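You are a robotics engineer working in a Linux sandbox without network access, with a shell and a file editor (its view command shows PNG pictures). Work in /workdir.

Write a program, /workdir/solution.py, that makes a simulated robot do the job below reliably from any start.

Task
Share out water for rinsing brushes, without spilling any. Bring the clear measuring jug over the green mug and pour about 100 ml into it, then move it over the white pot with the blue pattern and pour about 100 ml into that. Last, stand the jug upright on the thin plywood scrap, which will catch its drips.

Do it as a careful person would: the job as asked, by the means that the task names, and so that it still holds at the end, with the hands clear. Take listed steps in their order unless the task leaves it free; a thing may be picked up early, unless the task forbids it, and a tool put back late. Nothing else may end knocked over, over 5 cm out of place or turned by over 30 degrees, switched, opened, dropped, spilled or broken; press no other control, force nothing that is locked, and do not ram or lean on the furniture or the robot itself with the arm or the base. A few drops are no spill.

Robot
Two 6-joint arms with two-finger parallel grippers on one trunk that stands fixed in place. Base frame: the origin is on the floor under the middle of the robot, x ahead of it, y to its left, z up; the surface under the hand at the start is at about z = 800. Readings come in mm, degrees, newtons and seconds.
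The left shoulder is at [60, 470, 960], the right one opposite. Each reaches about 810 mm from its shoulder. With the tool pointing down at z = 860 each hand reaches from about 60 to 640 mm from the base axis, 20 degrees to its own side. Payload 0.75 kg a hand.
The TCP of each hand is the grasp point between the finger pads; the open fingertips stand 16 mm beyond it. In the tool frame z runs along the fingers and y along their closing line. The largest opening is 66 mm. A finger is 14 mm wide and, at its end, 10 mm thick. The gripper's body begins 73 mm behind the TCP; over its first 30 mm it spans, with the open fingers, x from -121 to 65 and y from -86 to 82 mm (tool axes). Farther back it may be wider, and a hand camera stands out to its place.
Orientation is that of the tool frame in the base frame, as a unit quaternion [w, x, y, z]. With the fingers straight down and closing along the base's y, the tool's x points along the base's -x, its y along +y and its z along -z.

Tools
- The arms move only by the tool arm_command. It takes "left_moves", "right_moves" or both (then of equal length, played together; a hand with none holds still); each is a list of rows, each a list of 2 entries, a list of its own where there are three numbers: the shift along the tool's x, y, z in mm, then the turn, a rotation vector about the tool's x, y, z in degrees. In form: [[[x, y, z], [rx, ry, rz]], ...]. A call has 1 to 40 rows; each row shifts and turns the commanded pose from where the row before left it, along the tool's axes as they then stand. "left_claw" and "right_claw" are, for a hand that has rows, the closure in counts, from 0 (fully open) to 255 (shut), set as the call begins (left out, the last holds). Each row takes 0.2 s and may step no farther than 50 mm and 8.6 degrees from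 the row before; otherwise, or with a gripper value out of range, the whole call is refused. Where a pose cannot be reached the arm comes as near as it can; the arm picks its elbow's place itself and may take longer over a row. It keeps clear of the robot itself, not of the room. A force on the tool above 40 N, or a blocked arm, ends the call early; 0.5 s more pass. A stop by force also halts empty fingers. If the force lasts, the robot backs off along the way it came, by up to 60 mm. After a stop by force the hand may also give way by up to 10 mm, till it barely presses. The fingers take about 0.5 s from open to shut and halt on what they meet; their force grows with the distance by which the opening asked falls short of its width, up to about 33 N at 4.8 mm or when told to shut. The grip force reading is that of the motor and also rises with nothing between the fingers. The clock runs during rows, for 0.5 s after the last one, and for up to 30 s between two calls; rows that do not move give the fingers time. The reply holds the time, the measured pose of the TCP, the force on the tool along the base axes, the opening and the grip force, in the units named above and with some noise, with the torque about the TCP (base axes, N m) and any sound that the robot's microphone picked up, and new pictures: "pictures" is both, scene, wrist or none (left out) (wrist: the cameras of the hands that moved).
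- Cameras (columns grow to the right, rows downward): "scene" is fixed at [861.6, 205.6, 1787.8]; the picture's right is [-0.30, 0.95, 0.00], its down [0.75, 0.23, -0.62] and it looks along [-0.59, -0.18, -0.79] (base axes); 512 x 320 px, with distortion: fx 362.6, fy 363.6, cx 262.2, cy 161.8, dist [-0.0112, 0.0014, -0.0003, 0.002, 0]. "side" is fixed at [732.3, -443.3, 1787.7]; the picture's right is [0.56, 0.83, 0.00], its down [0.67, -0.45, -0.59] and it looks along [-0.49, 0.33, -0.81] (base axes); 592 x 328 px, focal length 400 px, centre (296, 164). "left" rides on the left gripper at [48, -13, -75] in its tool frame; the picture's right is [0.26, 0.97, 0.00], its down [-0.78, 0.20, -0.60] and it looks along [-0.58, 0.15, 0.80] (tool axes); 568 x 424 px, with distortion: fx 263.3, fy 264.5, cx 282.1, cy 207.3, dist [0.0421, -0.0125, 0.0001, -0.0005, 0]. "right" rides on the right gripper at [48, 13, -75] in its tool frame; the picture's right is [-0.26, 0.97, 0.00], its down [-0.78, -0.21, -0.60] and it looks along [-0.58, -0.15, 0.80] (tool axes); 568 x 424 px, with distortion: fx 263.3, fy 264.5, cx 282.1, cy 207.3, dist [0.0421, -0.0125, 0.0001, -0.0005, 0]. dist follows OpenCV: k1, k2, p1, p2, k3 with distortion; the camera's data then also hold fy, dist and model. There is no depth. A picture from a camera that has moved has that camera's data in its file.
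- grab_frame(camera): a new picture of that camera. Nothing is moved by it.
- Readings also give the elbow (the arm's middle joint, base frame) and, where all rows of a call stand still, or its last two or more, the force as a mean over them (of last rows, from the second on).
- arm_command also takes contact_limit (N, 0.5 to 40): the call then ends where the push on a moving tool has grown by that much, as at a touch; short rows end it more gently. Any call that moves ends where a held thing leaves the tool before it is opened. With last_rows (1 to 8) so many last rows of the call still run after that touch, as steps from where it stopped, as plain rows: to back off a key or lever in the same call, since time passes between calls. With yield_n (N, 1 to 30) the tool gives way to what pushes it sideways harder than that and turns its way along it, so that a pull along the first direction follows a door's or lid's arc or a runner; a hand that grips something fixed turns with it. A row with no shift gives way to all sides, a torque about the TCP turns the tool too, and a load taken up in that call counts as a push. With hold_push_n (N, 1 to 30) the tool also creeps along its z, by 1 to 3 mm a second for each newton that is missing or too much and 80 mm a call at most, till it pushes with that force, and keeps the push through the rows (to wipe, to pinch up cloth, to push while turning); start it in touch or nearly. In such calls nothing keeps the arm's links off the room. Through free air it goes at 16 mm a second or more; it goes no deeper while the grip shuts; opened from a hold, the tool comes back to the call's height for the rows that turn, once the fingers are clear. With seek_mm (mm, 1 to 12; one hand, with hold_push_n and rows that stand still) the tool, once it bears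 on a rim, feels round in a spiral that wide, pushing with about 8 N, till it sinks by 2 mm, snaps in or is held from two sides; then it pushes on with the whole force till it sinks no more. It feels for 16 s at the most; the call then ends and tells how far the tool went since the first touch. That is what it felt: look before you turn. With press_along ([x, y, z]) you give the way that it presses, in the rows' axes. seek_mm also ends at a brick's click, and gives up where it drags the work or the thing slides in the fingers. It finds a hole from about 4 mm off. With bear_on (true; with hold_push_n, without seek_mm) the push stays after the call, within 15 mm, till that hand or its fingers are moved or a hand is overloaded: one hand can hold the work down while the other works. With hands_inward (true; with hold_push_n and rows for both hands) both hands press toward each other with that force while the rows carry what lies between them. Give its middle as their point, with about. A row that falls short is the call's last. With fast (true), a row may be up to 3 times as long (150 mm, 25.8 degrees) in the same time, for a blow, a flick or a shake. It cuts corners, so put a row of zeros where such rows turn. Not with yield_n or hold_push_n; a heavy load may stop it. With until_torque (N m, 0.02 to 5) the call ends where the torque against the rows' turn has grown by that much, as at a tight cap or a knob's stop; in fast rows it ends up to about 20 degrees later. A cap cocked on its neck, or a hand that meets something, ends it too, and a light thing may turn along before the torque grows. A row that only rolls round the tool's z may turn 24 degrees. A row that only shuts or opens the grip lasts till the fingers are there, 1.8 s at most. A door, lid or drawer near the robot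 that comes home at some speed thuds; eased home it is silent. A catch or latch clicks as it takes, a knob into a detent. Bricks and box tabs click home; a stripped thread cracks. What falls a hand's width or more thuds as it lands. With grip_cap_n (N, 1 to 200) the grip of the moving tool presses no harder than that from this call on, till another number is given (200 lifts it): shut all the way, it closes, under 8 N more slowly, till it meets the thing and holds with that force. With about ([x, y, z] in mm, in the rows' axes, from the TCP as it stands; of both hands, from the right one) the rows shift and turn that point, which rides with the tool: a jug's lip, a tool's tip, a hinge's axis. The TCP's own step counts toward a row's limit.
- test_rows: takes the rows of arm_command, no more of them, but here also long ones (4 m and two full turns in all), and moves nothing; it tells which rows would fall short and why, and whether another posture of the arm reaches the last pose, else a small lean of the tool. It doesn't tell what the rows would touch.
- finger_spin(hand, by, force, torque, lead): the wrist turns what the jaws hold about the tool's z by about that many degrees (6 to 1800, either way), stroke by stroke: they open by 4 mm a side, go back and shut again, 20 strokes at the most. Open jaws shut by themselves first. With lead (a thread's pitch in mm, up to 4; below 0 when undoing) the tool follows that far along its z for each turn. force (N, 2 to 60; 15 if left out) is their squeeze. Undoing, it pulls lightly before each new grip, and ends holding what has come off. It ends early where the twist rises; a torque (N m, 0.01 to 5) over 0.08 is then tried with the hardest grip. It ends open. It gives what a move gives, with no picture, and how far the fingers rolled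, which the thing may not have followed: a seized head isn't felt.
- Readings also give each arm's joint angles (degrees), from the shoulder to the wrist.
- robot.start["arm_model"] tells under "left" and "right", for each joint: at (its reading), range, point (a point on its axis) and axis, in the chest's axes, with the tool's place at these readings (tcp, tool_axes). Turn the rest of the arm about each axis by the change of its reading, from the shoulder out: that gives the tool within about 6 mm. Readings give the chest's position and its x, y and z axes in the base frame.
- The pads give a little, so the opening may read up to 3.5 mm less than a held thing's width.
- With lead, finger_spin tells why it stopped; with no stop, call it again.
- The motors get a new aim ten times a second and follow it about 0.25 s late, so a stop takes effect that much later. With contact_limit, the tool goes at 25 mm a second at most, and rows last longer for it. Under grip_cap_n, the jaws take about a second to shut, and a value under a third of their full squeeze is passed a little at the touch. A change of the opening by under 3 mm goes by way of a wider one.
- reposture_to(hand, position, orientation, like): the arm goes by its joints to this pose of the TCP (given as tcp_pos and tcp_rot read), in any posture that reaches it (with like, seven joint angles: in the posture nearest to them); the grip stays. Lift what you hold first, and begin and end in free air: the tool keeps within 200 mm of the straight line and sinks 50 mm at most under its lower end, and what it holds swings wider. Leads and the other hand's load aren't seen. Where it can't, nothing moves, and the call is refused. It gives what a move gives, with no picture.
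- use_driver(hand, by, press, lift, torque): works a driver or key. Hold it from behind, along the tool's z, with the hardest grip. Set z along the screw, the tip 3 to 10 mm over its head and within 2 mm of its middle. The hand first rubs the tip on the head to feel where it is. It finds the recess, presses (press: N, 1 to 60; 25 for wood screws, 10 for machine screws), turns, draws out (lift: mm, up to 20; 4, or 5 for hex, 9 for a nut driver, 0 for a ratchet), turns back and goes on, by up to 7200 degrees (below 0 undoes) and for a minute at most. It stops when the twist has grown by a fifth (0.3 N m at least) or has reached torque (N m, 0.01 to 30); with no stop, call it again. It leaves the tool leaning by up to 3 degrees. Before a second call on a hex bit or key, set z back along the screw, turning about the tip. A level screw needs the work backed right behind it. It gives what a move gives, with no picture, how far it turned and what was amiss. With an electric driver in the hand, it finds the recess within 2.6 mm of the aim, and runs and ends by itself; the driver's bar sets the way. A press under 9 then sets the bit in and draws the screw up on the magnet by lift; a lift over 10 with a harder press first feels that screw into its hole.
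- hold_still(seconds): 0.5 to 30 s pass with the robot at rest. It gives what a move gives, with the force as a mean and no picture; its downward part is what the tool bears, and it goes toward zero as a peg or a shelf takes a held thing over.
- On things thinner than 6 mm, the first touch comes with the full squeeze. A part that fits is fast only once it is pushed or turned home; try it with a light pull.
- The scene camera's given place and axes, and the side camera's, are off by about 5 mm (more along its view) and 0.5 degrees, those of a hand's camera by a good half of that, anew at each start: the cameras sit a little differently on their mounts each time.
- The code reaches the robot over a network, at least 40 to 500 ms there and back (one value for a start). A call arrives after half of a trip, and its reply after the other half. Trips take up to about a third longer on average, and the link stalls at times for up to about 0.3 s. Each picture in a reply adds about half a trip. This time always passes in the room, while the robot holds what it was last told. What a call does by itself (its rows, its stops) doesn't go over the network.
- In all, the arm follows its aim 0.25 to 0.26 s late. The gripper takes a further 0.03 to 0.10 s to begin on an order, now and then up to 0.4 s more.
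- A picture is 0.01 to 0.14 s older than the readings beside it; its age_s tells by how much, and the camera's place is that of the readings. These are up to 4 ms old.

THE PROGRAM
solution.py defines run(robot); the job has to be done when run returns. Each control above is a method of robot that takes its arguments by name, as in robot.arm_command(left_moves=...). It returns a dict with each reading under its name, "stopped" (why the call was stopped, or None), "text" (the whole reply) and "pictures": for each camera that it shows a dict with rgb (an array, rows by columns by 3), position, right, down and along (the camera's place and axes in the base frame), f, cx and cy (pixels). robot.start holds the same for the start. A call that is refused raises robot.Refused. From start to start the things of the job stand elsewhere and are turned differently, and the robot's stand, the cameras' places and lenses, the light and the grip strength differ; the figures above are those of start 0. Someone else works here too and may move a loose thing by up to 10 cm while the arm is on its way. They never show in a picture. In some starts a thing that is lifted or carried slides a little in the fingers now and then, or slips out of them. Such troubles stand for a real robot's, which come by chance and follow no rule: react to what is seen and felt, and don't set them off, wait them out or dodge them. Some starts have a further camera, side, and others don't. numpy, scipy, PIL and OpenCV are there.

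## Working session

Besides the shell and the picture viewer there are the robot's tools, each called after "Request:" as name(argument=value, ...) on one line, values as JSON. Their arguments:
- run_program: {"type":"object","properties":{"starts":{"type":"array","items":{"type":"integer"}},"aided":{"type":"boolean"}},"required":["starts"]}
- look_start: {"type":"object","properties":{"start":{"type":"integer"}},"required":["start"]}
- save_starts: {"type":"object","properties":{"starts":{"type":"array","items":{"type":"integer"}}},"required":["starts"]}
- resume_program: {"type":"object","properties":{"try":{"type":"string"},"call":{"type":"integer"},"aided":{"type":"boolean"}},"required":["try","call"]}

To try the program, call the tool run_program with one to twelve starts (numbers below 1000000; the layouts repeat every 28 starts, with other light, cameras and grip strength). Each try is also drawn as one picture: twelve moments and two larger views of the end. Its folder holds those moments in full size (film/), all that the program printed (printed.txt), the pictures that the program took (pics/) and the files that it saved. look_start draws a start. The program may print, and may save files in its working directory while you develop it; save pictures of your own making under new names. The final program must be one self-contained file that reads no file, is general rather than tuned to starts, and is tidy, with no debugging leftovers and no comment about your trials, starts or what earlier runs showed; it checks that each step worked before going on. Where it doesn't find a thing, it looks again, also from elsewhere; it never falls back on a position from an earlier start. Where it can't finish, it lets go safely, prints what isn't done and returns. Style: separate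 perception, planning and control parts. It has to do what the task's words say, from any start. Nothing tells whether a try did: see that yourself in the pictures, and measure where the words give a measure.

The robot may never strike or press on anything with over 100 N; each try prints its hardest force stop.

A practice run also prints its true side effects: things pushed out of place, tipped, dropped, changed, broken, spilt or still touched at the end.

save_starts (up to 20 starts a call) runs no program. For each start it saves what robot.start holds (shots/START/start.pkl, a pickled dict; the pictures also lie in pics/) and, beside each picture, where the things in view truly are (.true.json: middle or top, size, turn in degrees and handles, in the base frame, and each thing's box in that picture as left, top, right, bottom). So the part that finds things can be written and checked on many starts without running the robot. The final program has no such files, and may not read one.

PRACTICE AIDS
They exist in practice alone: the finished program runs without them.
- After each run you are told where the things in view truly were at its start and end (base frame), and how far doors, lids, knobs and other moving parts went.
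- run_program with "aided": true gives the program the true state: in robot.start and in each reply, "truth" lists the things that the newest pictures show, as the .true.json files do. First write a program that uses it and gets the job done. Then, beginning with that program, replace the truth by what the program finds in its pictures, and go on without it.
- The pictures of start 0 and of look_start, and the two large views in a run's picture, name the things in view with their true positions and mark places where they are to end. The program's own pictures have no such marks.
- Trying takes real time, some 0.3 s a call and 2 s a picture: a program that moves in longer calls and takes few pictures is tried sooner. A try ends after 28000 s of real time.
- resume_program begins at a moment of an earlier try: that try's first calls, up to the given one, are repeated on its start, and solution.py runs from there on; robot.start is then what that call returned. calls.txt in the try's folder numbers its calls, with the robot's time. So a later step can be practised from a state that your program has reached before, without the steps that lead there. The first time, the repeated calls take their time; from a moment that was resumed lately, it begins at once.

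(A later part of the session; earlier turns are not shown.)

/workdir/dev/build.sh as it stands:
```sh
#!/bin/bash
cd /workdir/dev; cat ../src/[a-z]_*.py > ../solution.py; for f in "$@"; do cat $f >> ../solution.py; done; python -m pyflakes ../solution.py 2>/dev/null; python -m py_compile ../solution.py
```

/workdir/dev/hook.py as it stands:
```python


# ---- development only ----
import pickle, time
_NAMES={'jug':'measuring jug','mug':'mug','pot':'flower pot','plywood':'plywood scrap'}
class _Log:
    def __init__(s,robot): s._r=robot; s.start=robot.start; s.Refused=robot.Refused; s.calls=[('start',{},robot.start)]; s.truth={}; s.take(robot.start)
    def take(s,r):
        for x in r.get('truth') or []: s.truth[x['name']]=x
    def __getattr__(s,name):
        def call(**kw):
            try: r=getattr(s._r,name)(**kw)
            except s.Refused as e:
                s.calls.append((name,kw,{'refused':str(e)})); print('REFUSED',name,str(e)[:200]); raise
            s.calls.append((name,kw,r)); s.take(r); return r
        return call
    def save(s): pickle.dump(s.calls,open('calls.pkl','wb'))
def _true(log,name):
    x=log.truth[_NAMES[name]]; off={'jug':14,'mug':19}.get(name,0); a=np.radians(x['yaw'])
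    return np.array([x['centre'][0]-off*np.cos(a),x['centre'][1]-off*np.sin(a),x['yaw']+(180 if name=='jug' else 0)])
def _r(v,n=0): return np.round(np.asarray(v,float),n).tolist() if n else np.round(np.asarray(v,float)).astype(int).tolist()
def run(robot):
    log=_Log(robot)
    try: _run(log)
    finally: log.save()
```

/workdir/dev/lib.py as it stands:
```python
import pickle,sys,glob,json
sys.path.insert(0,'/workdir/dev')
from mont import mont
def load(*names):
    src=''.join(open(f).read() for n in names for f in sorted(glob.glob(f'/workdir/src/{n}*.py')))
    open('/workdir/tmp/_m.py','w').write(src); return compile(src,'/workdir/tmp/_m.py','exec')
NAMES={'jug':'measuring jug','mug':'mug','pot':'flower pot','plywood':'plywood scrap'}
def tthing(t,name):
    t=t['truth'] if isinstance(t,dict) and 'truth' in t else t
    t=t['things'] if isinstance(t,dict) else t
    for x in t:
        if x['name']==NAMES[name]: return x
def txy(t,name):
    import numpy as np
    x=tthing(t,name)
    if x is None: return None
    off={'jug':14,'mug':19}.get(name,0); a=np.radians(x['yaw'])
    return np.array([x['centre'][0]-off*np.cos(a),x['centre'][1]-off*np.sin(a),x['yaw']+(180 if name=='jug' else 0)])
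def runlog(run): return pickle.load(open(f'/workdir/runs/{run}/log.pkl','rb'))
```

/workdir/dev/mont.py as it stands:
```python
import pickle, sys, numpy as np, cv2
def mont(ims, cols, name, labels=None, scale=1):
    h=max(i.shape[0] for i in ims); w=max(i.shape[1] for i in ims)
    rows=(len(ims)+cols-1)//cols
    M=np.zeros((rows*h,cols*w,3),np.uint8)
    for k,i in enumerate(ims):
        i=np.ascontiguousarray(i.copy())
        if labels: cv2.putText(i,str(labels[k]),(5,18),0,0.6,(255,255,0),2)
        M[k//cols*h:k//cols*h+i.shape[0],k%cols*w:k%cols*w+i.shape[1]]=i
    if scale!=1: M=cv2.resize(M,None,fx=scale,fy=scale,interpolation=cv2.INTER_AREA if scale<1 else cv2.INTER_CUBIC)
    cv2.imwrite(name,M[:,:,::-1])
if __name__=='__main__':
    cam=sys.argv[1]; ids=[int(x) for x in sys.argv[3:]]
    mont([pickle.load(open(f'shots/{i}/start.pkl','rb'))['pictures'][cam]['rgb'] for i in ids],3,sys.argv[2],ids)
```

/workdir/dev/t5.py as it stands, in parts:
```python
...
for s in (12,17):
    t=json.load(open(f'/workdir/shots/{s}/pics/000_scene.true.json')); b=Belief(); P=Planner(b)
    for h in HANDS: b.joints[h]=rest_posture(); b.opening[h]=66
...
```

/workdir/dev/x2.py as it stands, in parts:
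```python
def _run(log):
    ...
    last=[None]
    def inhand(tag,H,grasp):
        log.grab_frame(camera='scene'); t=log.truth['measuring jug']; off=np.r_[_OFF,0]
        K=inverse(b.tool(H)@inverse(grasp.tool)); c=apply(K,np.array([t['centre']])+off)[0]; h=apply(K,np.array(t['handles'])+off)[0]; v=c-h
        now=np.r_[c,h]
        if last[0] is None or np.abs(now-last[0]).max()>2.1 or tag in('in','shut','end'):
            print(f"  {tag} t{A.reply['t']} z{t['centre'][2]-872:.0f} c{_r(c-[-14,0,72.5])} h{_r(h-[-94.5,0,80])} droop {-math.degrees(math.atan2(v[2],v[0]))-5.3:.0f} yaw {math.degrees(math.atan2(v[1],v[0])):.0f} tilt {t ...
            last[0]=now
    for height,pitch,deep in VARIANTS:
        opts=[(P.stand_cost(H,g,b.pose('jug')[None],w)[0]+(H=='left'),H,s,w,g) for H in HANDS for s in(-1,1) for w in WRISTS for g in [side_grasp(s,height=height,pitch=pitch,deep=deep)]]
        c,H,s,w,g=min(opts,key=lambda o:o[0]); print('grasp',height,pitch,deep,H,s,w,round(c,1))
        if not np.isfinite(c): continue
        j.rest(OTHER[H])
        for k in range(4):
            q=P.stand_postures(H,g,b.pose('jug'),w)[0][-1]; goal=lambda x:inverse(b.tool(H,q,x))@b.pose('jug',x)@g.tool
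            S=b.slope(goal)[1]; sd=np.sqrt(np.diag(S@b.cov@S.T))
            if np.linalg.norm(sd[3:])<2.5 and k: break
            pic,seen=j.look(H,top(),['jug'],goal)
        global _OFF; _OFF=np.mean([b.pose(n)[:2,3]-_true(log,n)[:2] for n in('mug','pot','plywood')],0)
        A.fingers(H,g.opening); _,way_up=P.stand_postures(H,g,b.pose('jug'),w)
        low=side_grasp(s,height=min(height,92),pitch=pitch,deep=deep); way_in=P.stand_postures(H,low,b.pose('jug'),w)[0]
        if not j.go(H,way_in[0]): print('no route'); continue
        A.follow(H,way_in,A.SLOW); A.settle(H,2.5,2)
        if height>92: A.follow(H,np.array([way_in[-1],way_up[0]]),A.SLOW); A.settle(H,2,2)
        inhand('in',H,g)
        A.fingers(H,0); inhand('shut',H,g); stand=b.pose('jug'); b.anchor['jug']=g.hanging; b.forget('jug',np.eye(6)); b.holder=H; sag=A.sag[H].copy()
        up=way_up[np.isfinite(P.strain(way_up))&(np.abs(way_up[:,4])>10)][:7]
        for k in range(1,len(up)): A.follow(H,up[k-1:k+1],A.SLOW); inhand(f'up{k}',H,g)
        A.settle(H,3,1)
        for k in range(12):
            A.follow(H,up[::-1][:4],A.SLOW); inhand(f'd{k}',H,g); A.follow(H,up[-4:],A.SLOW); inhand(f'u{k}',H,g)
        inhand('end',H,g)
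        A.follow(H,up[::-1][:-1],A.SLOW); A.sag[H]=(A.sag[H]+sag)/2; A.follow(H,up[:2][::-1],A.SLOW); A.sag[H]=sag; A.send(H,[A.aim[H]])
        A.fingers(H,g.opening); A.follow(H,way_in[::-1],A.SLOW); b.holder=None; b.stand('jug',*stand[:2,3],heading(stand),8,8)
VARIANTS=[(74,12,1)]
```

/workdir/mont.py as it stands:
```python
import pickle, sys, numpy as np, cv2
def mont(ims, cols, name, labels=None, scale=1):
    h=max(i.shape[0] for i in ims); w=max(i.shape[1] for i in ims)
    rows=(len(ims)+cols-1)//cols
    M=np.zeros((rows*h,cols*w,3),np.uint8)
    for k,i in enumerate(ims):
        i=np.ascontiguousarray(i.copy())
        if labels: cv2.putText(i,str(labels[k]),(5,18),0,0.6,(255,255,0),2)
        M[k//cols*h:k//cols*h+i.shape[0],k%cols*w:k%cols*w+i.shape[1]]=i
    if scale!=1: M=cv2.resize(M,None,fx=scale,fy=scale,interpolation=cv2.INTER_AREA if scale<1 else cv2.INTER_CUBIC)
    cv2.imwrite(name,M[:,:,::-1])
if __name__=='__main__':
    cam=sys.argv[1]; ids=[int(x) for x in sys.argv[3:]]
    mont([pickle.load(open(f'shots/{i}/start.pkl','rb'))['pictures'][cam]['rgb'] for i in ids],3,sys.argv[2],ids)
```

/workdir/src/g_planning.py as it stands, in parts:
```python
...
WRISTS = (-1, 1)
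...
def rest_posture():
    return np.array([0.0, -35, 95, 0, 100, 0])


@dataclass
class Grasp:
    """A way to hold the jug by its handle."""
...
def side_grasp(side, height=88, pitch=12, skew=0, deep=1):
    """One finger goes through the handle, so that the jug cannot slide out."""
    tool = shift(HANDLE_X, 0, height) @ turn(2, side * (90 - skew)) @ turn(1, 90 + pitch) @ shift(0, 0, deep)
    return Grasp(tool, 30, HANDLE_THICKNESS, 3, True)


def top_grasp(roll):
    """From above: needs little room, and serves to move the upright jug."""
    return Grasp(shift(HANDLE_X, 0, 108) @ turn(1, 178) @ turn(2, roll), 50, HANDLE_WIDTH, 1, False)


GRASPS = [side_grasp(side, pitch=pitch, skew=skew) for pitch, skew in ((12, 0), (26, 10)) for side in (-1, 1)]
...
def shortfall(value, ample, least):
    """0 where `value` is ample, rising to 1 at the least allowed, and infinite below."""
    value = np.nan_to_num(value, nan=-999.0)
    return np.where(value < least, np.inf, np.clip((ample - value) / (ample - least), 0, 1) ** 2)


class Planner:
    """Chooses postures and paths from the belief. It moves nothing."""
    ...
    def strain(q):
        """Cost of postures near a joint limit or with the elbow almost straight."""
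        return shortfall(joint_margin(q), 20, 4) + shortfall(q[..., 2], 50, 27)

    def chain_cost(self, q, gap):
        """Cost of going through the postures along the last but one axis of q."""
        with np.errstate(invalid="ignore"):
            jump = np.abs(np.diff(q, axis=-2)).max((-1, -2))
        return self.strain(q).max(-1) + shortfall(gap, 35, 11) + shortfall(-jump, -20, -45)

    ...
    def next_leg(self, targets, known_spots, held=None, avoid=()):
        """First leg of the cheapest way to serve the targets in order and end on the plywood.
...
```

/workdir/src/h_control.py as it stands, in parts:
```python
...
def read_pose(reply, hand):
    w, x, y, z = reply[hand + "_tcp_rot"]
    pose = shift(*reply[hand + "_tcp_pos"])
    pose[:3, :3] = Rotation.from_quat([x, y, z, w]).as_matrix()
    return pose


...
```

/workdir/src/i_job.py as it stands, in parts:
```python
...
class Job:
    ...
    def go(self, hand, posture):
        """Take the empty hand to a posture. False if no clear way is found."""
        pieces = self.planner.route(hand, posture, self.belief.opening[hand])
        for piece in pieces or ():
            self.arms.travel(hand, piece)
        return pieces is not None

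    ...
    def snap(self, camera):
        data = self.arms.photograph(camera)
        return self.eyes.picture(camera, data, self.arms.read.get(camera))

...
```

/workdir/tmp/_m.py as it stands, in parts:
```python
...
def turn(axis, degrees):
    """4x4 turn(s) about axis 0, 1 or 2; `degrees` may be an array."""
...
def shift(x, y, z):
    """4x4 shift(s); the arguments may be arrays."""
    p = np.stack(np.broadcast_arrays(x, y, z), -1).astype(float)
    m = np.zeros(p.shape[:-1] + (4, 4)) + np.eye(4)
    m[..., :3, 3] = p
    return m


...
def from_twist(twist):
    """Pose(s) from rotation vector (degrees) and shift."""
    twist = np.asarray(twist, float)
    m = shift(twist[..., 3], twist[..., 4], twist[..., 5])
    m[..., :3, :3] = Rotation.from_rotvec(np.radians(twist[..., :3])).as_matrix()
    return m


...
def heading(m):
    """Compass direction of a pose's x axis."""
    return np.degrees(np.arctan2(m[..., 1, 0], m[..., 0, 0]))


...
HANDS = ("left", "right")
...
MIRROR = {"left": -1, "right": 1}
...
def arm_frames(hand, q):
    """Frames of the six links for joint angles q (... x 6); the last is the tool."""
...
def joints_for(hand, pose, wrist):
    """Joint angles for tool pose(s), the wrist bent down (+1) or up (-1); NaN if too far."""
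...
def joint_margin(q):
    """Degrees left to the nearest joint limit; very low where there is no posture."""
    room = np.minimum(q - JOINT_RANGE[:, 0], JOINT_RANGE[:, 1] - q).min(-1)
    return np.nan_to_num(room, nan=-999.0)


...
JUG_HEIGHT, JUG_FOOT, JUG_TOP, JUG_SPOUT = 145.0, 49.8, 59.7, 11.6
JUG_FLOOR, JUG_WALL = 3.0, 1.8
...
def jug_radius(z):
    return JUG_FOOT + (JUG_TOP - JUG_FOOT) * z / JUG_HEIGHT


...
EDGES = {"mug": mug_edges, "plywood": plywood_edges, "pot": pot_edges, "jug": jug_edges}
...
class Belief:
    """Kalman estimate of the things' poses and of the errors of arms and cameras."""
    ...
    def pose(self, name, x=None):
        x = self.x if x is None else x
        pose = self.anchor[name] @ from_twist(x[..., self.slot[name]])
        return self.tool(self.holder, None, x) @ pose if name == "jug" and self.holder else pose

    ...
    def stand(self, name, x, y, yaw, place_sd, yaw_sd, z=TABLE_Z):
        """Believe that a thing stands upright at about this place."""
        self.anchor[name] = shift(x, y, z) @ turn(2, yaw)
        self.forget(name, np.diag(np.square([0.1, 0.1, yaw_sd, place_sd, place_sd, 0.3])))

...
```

```bash
cd /workdir/dev; python - <<'E'
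p='../src/g_planning.py'; s=open(p).read()
s=s.replace("return shortfall(joint_margin(q), 20, 4) + shortfall(q[..., 2], 50, 27)","return shortfall(joint_margin(q), 20, 4) + shortfall(q[..., 2], 50, 27)")
s=s.replace("return self.strain(q).max(-1) + shortfall(gap, 35, 11) + shortfall(-jump, -20, -45)","return (self.strain(q).max(-1) + shortfall(gap, 35, 11) + shortfall(-jump, -20, -45)\n                + shortfall(np.abs(q[..., 4]).min(-1), 25, 9))")
open(p,'w').write(s)
E
cat > t4.py <<'E'
from lib import *
exec(load('a','b','c','d_','e_','f_','g_'))
import time
np.set_printoptions(suppress=True,linewidth=200,precision=1)
GRASPS[:]=[side_grasp(sd,height=h,pitch=p,deep=0) for h,p in eval(sys.argv[1]) for sd in(-1,1)]+([top_grasp(0),top_grasp(180)] if int(sys.argv[2]) else [])
for s in range(28):
    t=json.load(open(f'/workdir/shots/{s}/pics/000_scene.true.json')); b=Belief(); pl=Planner(b)
    for h in HANDS: b.joints[h]=rest_posture(); b.opening[h]=66
    for n in EDGES: b.stand(n,*txy(t,n),1,1)
    targets=['mug','pot']; known=[b.pose('jug')[:2,3]]; out=[]; t0=time.time()
    for k in range(5):
        leg=pl.next_leg(targets,known)
        if leg is None: out.append('NONE'); break
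        out.append(f"{leg.hand[0].upper()}{[g is leg.grasp for g in GRASPS].index(True)}{leg.targets}({pl.debug_total:.1f})->{'END' if leg.last else (leg.stand[:2,3].round().tolist(),round(heading(leg.stand)))}")
        if leg.last: break
        targets=targets[len(leg.targets):]; b.stand('jug',*leg.stand[:2,3],heading(leg.stand),1,1)
    print(s,' '.join(out).replace("'",""),round(time.time()-t0))
E
export OMP_NUM_THREADS=1 OPENBLAS_NUM_THREADS=1; python t4.py "[(80,10),(80,17)]" 1 > ../tmp/o1.txt & sleep 2;  python t4.py "[(80,10),(80,17)]" 0 > ../tmp/o2.txt; wait; cat ../tmp/o1.txt; grep -c NONE ../tmp/o2.txt; grep NONE ../tmp/o2.txt | cut -c1-20 | tr '\n' ' '; python - <<'E'
from lib import *
for s in range(28):
    t=json.load(open(f'/workdir/shots/{s}/pics/000_scene.true.json'))
    print(s,*[f"{n} {txy(t,n).round().astype(int).tolist()}" for n in('jug','mug','pot','plywood')])
E
```

```text
0 R5[](7.5)->([420.0, -175.0], -30) R3[mug, pot](1.6)->END 3
1 R3[mug, pot](1.0)->END 2
2 R3[mug, pot](1.3)->END 2
3 NONE 1
4 R3[mug, pot](5.1)->([465.0, -65.0], -75) L3[](0.9)->END 1
5 R4[](6.0)->([390.0, -130.0], -60) R3[mug, pot](1.0)->END 3
6 R0[mug, pot](1.9)->END 2
7 R3[mug, pot](3.4)->([348.0, -81.0], 15) L2[](0.0)->END 3
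8 L2[mug](3.1)->([390.0, -85.0], -15) R3[pot](0.9)->END 4
9 L2[mug](3.6)->([390.0, -130.0], 0) R3[pot](1.5)->END 3
10 R4[](6.8)->([420.0, -85.0], 60) R2[mug, pot](1.0)->END 3
11 R3[mug, pot](2.0)->END 2
12 R2[mug, pot](1.0)->END 2
13 NONE 2
14 R3[mug, pot](1.2)->END 2
15 R3[mug, pot](3.1)->([427.0, -85.0], 15) L2[](0.1)->END 4
16 R3[mug, pot](1.3)->END 3
17 R3[mug, pot](1.1)->END 2
18 R2[mug, pot](1.0)->END 2
19 R2[mug, pot](1.8)->END 2
20 R3[mug, pot](1.9)->END 2
21 R2[mug, pot](1.6)->END 2
22 R2[](7.2)->([450.0, 50.0], 75) L2[mug](4.8)->([420.0, 95.0], 0) R3[pot](2.7)->END 4
23 R5[](8.4)->([420.0, -220.0], -60) R1[mug, pot](2.7)->END 2
24 R2[mug, pot](3.6)->([420.0, -40.0], 60) L2[](0.0)->END 2
25 R2[mug, pot](1.3)->END 2
26 R3[mug, pot](1.1)->END 2
27 R3[mug, pot](1.0)->END 2
6
0 NONE 1 3 NONE 1 5 NONE 1 10 NONE 1 13 NONE 1 23 NONE 1 0 jug [449, -137, 152] mug [300, -23, 93] pot [378, -413, -159] plywood [312, 184, 150]
1 jug [459, -199, 284] mug [497, 77, -69] pot [416, -515, 177] plywood [336, 112, 89]
2 jug [469, -99, 301] mug [418, 153, -80] pot [377, -433, 90] plywood [298, 170, -90]
3 jug [505, -119, 226] mug [392, 51, 5] pot [510, -333, 99] plywood [431, 253, -179]
4 jug [465, -65, 343] mug [431, 138, -77] pot [514, -278, -146] plywood [386, 325, 30]
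5 jug [441, -113, 112] mug [428, 113, 92] pot [298, -395, 77] plywood [274, 67, 86]
6 jug [401, -158, 55] mug [507, 165, 113] pot [502, -383, -178] plywood [313, 163, 114]
7 jug [348, -81, 328] mug [367, 125, -98] pot [483, -357, 147] plywood [398, 290, -45]
8 jug [455, -90, 39] mug [513, 216, -153] pot [464, -382, -158] plywood [310, 145, -75]
9 jug [350, -107, 29] mug [438, 60, 172] pot [504, -359, -104] plywood [387, 242, 152]
10 jug [565, -121, 344] mug [515, 40, 162] pot [433, -325, -120] plywood [348, 159, -91]
11 jug [311, -75, 280] mug [498, 88, -50] pot [517, -347, 82] plywood [324, 154, -64]
12 jug [522, -83, 82] mug [502, 108, -109] pot [469, -431, 94] plywood [350, 146, 85]
13 jug [452, -83, 259] mug [411, 163, -86] pot [410, -359, 144] plywood [294, 170, -90]
14 jug [341, -120, 359] mug [462, 50, 80] pot [488, -397, 51] plywood [341, 82, -89]
15 jug [427, -85, 336] mug [437, 76, -6] pot [549, -400, -124] plywood [495, 291, 80]
16 jug [335, -57, 257] mug [498, 103, -104] pot [467, -394, -40] plywood [333, 205, -83]
17 jug [355, -115, 341] mug [466, 40, 167] pot [440, -403, 9] plywood [364, 222, -174]
18 jug [368, -78, 98] mug [504, 127, 161] pot [338, -432, 71] plywood [322, 118, -80]
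19 jug [336, -133, 62] mug [510, 40, 58] pot [432, -378, -139] plywood [337, 65, 170]
20 jug [441, -209, 335] mug [508, 16, 140] pot [376, -465, -158] plywood [354, 265, -45]
21 jug [448, -124, 37] mug [468, 124, 169] pot [422, -367, 138] plywood [302, 170, -90]
22 jug [446, -11, 93] mug [549, 174, -50] pot [483, -238, 76] plywood [384, 277, 98]
23 jug [440, -209, 183] mug [404, 26, -180] pot [432, -460, 78] plywood [435, 193, 108]
24 jug [446, -97, 101] mug [346, 123, -105] pot [498, -326, -165] plywood [382, 259, 176]
25 jug [317, -192, 135] mug [489, -20, -22] pot [509, -446, -153] plywood [431, 144, 174]
26 jug [419, -152, 259] mug [537, 90, -126] pot [456, -379, -47] plywood [355, 170, -90]
27 jug [468, -165, 351] mug [498, 13, 125] pot [517, -397, 81] plywood [305, 80, 100]
```

```bash
cd /workdir; python - <<'E'
p='src/g_planning.py'; s=open(p).read()
old=s[s.index('def top_grasp'):s.index('@dataclass\nclass Leg')]
new='''def rim_grasp(angle, slant):
    """Pinches the wall from above. It serves to turn a jug whose handle is out of reach."""
    height = JUG_HEIGHT - 20
    taper = math.degrees(math.atan2(JUG_TOP - JUG_FOOT, JUG_HEIGHT))
    wall = turn(2, angle) @ shift(jug_radius(height) - JUG_WALL / 2, 0, height) @ turn(1, taper)
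    return Grasp(wall @ turn(2, -90) @ turn(1, 180 + slant), 34, JUG_WALL, 0, False)


GRASPS = [side_grasp(side, pitch=pitch) for pitch in (10, 17) for side in (-1, 1)]
GRASPS += [rim_grasp(side * angle, slant) for angle, slant in ((55, 0), (125, 0), (90, -28), (90, 28))
           for side in (-1, 1)]


'''
s=s.replace(old,new)
open(p,'w').write(s)
s=open('dev/x2.py').read()
s=s.replace("for height,pitch,deep in VARIANTS:","for height,pitch,deep in [(0,0,0)]:")
s=s.replace("for s in(-1,1) for w in WRISTS for g in [side_grasp(s,height=height,pitch=pitch,deep=deep)]]","for s,g in enumerate(GRASPS) for w in WRISTS if not g.pours]")
s=s.replace("low=side_grasp(s,height=min(height,92),pitch=pitch,deep=deep);","low=g;").replace("range(12)","range(4)").replace("[:7]","[:5]")
s=s.replace("if not j.go(H,way_in[0]): print('no route'); continue","if not j.go(H,way_in[0]): print('no route'); continue\n        j.snap(H)")
open('dev/x3.py','w').write(s)
E
dev/build.sh hook.py x3.py
```

```text
(no output)
```

Request:
run_program(starts=[3,40,13], aided=true)

```text
start 3: the program ran to its end; ended at 126 s after 53 calls; force stops 0; side effects: none; picture: runs/016_start3/film.png
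truly, at the start (base frame, mm): measuring jug middle [515.0, -109.0, 872.0], turned 46.0 degrees; mug middle [411.0, 53.0, 847.0], turned 5.0 degrees; flower pot middle [510.0, -333.0, 863.0], turned 99.0 degrees; plywood scrap middle [431.0, 253.0, 803.0], turned -179.0 degrees
truly, at the end (base frame, mm): measuring jug middle [512.0, -111.0, 872.0], turned 43.0 degrees; mug middle [411.0, 53.0, 847.0], turned 5.0 degrees; flower pot middle [510.0, -333.0, 863.0], turned 99.0 degrees; plywood scrap middle [431.0, 253.0, 803.0], turned -179.0 degrees; measuring tape hook middle [720.0, 41.0, 817.0], slid to 50.0 (shut 0.0, open 50.0); measuring tape middle [745.0, 99.0, 817.0], slid to 50.0 (shut 0.0, open 50.0); measuring tape middle [763.0, 146.0, 817.0], slid to 50.0 (shut 0.0, open 50.0)
truly, parts that move: measuring tape hook slides from 0 (shut) to 50 (open) mm: 50 at the start, 50 to 50 on the way, 50 at the end; measuring tape slides from 0 (shut) to 50 (open) mm: 50 at the start, 50 to 50 on the way, 50 at the end
grasp 0 0 0 right 8 1 0.0
  in t71.9 z0 c[-1, 0, 1] h[-1, -1, 2] droop 1 yaw 1 tilt 0/0 w34.0 f0
  shut t73.8 z1 c[0, -1, 2] h[1, 1, 3] droop 1 yaw -1 tilt 0/0 w5.7 f33
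  end t112.6 z81 c[1, -1, 1] h[2, 2, 2] droop 1 yaw -2 tilt 0/0 w5.7 f33

start 40: the program ran to its end; ended at 155 s after 58 calls; force stops 0; side effects: none; picture: runs/016_start40/film.png
truly, at the start (base frame, mm): measuring jug middle [520.0, -97.0, 872.0], turned -98.0 degrees; mug middle [496.0, 90.0, 847.0], turned -109.0 degrees; flower pot middle [469.0, -431.0, 863.0], turned 94.0 degrees; plywood scrap middle [350.0, 146.0, 803.0], turned 85.0 degrees
truly, at the end (base frame, mm): measuring jug middle [517.0, -88.0, 872.0], turned -102.0 degrees; mug middle [496.0, 90.0, 847.0], turned -109.0 degrees; flower pot middle [469.0, -431.0, 863.0], turned 94.0 degrees; plywood scrap middle [350.0, 146.0, 803.0], turned 85.0 degrees; measuring tape hook middle [770.0, -9.0, 817.0], slid to 50.0 (shut 0.0, open 50.0); measuring tape middle [795.0, 49.0, 817.0], slid to 50.0 (shut 0.0, open 50.0); measuring tape middle [813.0, 96.0, 817.0], slid to 50.0 (shut 0.0, open 50.0)
truly, parts that move: measuring tape hook slides from 0 (shut) to 50 (open) mm: 50 at the start, 50 to 50 on the way, 50 at the end; measuring tape slides from 0 (shut) to 50 (open) mm: 50 at the start, 50 to 50 on the way, 50 at the end
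grasp 0 0 0 right 9 1 0.0
  in t96.2 z0 c[-1, -2, 2] h[0, -2, 2] droop 0 yaw 0 tilt 0/0 w34.1 f0
  shut t98.4 z1 c[-3, 4, 1] h[-3, 7, -1] droop -1 yaw -2 tilt 1/0 w5.5 f27
  d3 t137.9 z25 c[1, 3, -6] h[1, 7, -12] droop -4 yaw -3 tilt 5/1 w4.9 f27
  end t141.8 z74 c[2, 3, -6] h[1, 7, -12] droop -4 yaw -3 tilt 4/0 w4.9 f27

start 13: the program ran to its end; ended at 128 s after 53 calls; force stops 0; side effects: none; picture: runs/016_start13/film.png
truly, at the start (base frame, mm): measuring jug middle [455.0, -69.0, 872.0], turned 79.0 degrees; mug middle [412.0, 144.0, 847.0], turned -86.0 degrees; flower pot middle [410.0, -359.0, 863.0], turned 144.0 degrees; plywood scrap middle [294.0, 170.0, 803.0], turned -90.0 degrees
truly, at the end (base frame, mm): measuring jug middle [454.0, -69.0, 872.0], turned 80.0 degrees; mug middle [412.0, 144.0, 847.0], turned -86.0 degrees; flower pot middle [410.0, -359.0, 863.0], turned 144.0 degrees; plywood scrap middle [294.0, 170.0, 803.0], turned -90.0 degrees; measuring tape hook middle [720.0, -9.0, 817.0], slid to 50.0 (shut 0.0, open 50.0); measuring tape middle [745.0, 49.0, 817.0], slid to 50.0 (shut 0.0, open 50.0)
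truly, parts that move: measuring tape hook slides from 0 (shut) to 50 (open) mm: 50 at the start, 50 to 50 on the way, 50 at the end; measuring tape slides from 0 (shut) to 50 (open) mm: 50 at the start, 50 to 50 on the way, 50 at the end
grasp 0 0 0 right 4 1 0.0
  in t72.5 z0 c[1, 1, -3] h[1, 0, -3] droop 0 yaw 1 tilt 0/0 w34.0 f0
  shut t74.5 z1 c[2, -1, -3] h[2, -3, -4] droop -1 yaw 2 tilt 0/1 w2.6 f33
  end t114.8 z74 c[2, -1, -3] h[2, -3, -3] droop -0 yaw 2 tilt 1/0 w2.6 f33
```

```bash
cd /workdir/dev; cat > id4.py <<'E'
from lib import *
exec(load('a','b','c','d_','e_','f_','g_','h_'))
np.set_printoptions(suppress=True,linewidth=200,precision=2)
AX=[(2,1),(1,0),(1,0),(0,1),(1,0),(2,1)]
def torques(H,q,com):
    F=arm_frames(H,q); return np.array([(np.cross(com-f[:3,3],[0,0,-1e-3])@f[:3,a])*(MIRROR[H] if m else 1) for f,(a,m) in zip(F,AX)])
D=[]
for run in sorted(glob.glob('/workdir/runs/01[0356]_*/calls.pkl'))+[f for a in sys.argv[1:] for f in glob.glob(f'/workdir/runs/{a}_*/calls.pkl')]:
    C=pickle.load(open(run,'rb')); order={}; prev={}; jug=None
    for i,(n,kw,r) in enumerate(C):
        if 'refused' in r: continue
        if n=='reposture_to':
            H=kw['hand']; order[H]=read_pose({H+'_tcp_pos':kw['position'],H+'_tcp_rot':kw['orientation']},H)
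        for H in HANDS:
            if H+'_moves' in kw and H in order:
                P=[order[H]]
                for a,b in kw[H+'_moves']: P.append(P[-1]@from_twist([*b,*a]))
                order[H]=P[-1]; q=np.delete(r[H+'_joint angles'],2)
                if abs(q[4])<15 or r['stopped']: continue
                Q=joints_for(H,np.array(P),np.sign(q[4]))
                if len(Q)<9 or not np.isfinite(Q).all(): continue
                d=Q[-1]-Q[-7]; mono=(np.abs(d)>1.0)&(np.abs(np.diff(Q[-7:],axis=0)).sum(0)<1.05*np.abs(d))
                held=1<r[H+'_grip_width']<14
                nxt=C[i+1][2] if i+1<len(C) else {}
                j=tthing(nxt,'jug') if nxt.get('truth') else None
                if held and (j is None or j['centre'][2]<885): continue
                tau=torques(H,q,np.array(j['centre'])+[0,0,-35]) *4.3 if held else np.zeros(6)
                F=arm_frames(H,q); own=torques(H,q,F[-1][:3,3]-120*F[-1][:3,2])*10
                D.append((Q[-1]-q,np.sign(d)*mono,tau,own,np.abs(d),run))
E=np.array([d[0] for d in D]); S=np.array([d[1] for d in D]); T=np.array([d[2] for d in D]); O=np.array([d[3] for d in D]); V=np.array([d[4] for d in D])
for k in range(6):
    m=(S[:,k]!=0)&(np.abs(E[:,k])<6); A=np.column_stack([S[:,k],-T[:,k],-O[:,k],S[:,k]*np.abs(O[:,k]+T[:,k]),S[:,k]*np.minimum(V[:,k],10)/10,np.ones(len(S))])[m]
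    c=np.linalg.lstsq(A,E[m,k],rcond=None)[0]; c2=np.linalg.lstsq(A[:,:2],E[m,k],rcond=None)[0]
    print(k+1,m.sum(),(T[m,k]!=0).sum(),c,(E[m,k]-A@c).std().round(2),'|',c2,(E[m,k]-A[:,:2]@c2).std().round(2))
E
python id4.py
```

```text
1 108 0 [ 0.27  0.    0.    0.   -0.13 -0.08] 0.51 | [0.2 0. ] 0.51
2 231 124 [ 1.02  0.34  0.36  0.04 -0.43  0.24] 0.41 | [0.97 0.9 ] 0.76
3 151 47 [ 0.1   0.14 -0.11  0.06  0.17 -0.57] 0.46 | [0.35 0.29] 0.49
4 197 114 [-0.03  0.87  0.33  0.09  0.37  0.01] 0.49 | [0.13 1.17] 0.51
5 191 84 [-0.    0.28 -0.15  0.05  0.46 -0.2 ] 0.38 | [0.25 0.48] 0.41
6 223 133 [ 0.11  3.88 -0.    0.27  0.15  0.18] 0.41 | [0.21 3.88] 0.41
```

```bash
cd /workdir/dev; cat >> id4.py <<'E'
R=np.array([d[5] for d in D]); L=np.array([.2,.97,.35,.13,.25,.2]); K=np.array([0,.5,.2,1,.4,3.9])
res=E-S*L+T*K
for run in sorted(set(R)):
    m=R==run; out=[]
    for k in range(6):
        mm=m&(S[:,k]!=0); out.append(f"{np.median(res[mm,k]):5.2f}±{res[mm,k].std():.2f}" if mm.sum()>1 else ' '*10)
    print(run[14:26],*out)
m=np.flatnonzero(R==sorted(set(R))[3])
for i in m[:26]: print(E[i],S[i].astype(int),T[i])
E
python id4.py | tail -42
```

```text
2 231 124 [ 1.02  0.34  0.36  0.04 -0.43  0.24] 0.41 | [0.97 0.9 ] 0.76
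3 151 47 [ 0.1   0.14 -0.11  0.06  0.17 -0.57] 0.46 | [0.35 0.29] 0.49
4 197 114 [-0.03  0.87  0.33  0.09  0.37  0.01] 0.49 | [0.13 1.17] 0.51
5 191 84 [-0.    0.28 -0.15  0.05  0.46 -0.2 ] 0.38 | [0.25 0.48] 0.41
6 223 133 [ 0.11  3.88 -0.    0.27  0.15  0.18] 0.41 | [0.21 3.88] 0.41
010_start12/  0.05±0.14 -1.32±0.47 -0.16±0.36 -0.03±0.34 -0.21±0.19  0.15±0.42
010_start17/ -0.08±49.65 -0.97±3.01 -0.30±2.66 -0.01±57.30 -0.06±4.68 -0.05±4.75
013_start12/  0.04±0.13 -1.12±0.47 -0.31±0.22 -0.06±0.26 -0.03±0.18  0.29±0.42
013_start17/ -0.03±0.18 -0.46±0.35 -0.25±0.13  0.18±0.40 -0.34±0.22 -0.02±0.31
015_start12/  0.04±0.12 -1.05±0.39 -0.20±0.28  0.00±0.32  0.05±0.15  0.15±0.35
015_start17/ -0.08±0.24 -0.71±0.57 -0.10±0.19 -0.17±0.33 -0.10±0.10 -0.25±0.33
015_start40/ -0.01±0.10 -1.20±0.45 -0.12±0.32 -0.12±0.23 -0.14±0.26  0.18±0.30
015_start45/ -0.00±0.22 -0.71±0.36 -0.25±0.28 -0.08±0.45  0.11±0.41  0.35±0.42
016_start13/  0.02±0.20 -1.14±0.79 -0.20±0.20  0.09±0.16  0.03±0.25  0.08±0.22
016_start3/c -0.00±0.27 -1.29±0.72 -0.02±0.33 -0.17±0.17 -0.31±0.27  0.21±0.27
016_start40/ -0.05±0.08 -1.54±0.86 -0.20±0.36  0.15±0.14 -0.06±0.19  0.12±0.22
[-0.55 -1.2   0.45  0.2  -0.6  -0.35] [-1 -1  1  0 -1 -1] [0. 0. 0. 0. 0. 0.]
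[-0.45 -1.1   0.25  0.3  -0.3  -0.35] [-1 -1  1  0 -1 -1] [0. 0. 0. 0. 0. 0.]
[ 0.22 -0.26  0.06 -0.36  0.   -0.19] [ 1  1  0 -1 -1 -1] [0. 0. 0. 0. 0. 0.]
[ 0.02 -2.2  -0.65 -0.2  -0.2  -0.02] [ 0 -1 -1  0  0  0] [0. 0. 0. 0. 0. 0.]
[-0.28 -0.72 -0.01  0.21 -0.55 -0.29] [-1 -1  1 -1 -1 -1] [0. 0. 0. 0. 0. 0.]
[ 0.02  0.08 -0.01  0.21 -0.05  0.11] [0 1 1 0 0 0] [0. 0. 0. 0. 0. 0.]
[-0.23 -0.81  0.09  0.31  0.02  0.44] [-1 -1  1  1  1  1] [0. 0. 0. 0. 0. 0.]
[ 0.44  0.14  0.26  0.58 -0.69  0.14] [ 1  1  0  1 -1  1] [0. 0. 0. 0. 0. 0.]
[-0.29 -0.1  -0.51 -0.22 -0.06 -0.15] [-1  1 -1 -1  1 -1] [0. 0. 0. 0. 0. 0.]
[ 0.34 -0.03 -0.49  0.54 -0.23 -0.16] [ 1  1 -1  0  1  0] [0. 0. 0. 0. 0. 0.]
[ 0.   -1.73  0.01 -0.26 -0.2   0.2 ] [ 0 -1  0  0  1  0] [0. 0. 0. 0. 0. 0.]
[ 0.04 -2.35 -0.46 -0.08 -0.72 -1.21] [ 0 -1  0  0  1  1] [0.   1.95 1.48 0.08 0.78 0.41]
[ 0.04 -2.33 -0.8   0.21 -0.76 -1.59] [ 0 -1  0  0  1  1] [0.   1.95 1.58 0.09 0.77 0.4 ]
[ 0.04 -2.62 -0.68  0.41 -0.4  -1.89] [ 0 -1  0 -1  1  1] [0.   1.95 1.66 0.1  0.75 0.4 ]
[-0.16 -2.5  -0.97 -0.81 -0.3  -0.51] [ 0 -1  0 -1  1  1] [0.   1.95 1.75 0.12 0.75 0.4 ]
[-0.16 -2.34 -1.16 -0.29 -0.15 -0.98] [ 0 -1  0 -1  1  1] [0.   1.95 1.83 0.12 0.72 0.4 ]
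[ 0.04 -0.4  -0.11  0.31 -0.86 -1.73] [ 0  1  0  1 -1 -1] [0.   1.97 1.62 0.09 0.78 0.41]
[ 0.14 -2.32 -1.06 -0.09 -0.45 -1.41] [ 0 -1 -1 -1  1  1] [0.   1.97 1.86 0.13 0.73 0.4 ]
[ 0.04 -0.5  -0.01  0.51 -1.06 -2.03] [ 0  1  0  1 -1 -1] [0.   1.98 1.62 0.09 0.78 0.41]
[ 0.14 -2.42 -1.06  0.51 -0.15 -1.61] [ 0 -1 -1 -1  1  1] [0.   1.97 1.86 0.12 0.73 0.4 ]
[ 0.04 -0.4  -0.11 -0.19 -0.86 -1.63] [ 0  1  0  1 -1 -1] [0.   1.97 1.62 0.1  0.78 0.41]
[ 0.14 -2.42 -0.86  0.31 -0.35 -1.81] [ 0 -1 -1 -1  1  1] [0.   1.97 1.86 0.12 0.73 0.4 ]
[-0.06 -0.4  -0.11 -0.49 -1.06 -1.53] [ 0  1  0  1 -1 -1] [0.   1.98 1.63 0.1  0.79 0.41]
[ 0.14 -2.32 -0.96  0.61 -0.55 -1.61] [ 0 -1 -1 -1  1  1] [0.   1.98 1.87 0.12 0.73 0.4 ]
[ 0.04 -0.5  -0.11 -0.29 -0.96 -1.43] [ 0  1  0  1 -1 -1] [0.   1.98 1.62 0.09 0.79 0.41]
[ 0.14 -2.42 -1.06 -0.09  0.15 -1.01] [ 0 -1 -1 -1  1  1] [0.   1.97 1.86 0.12 0.73 0.41]
```

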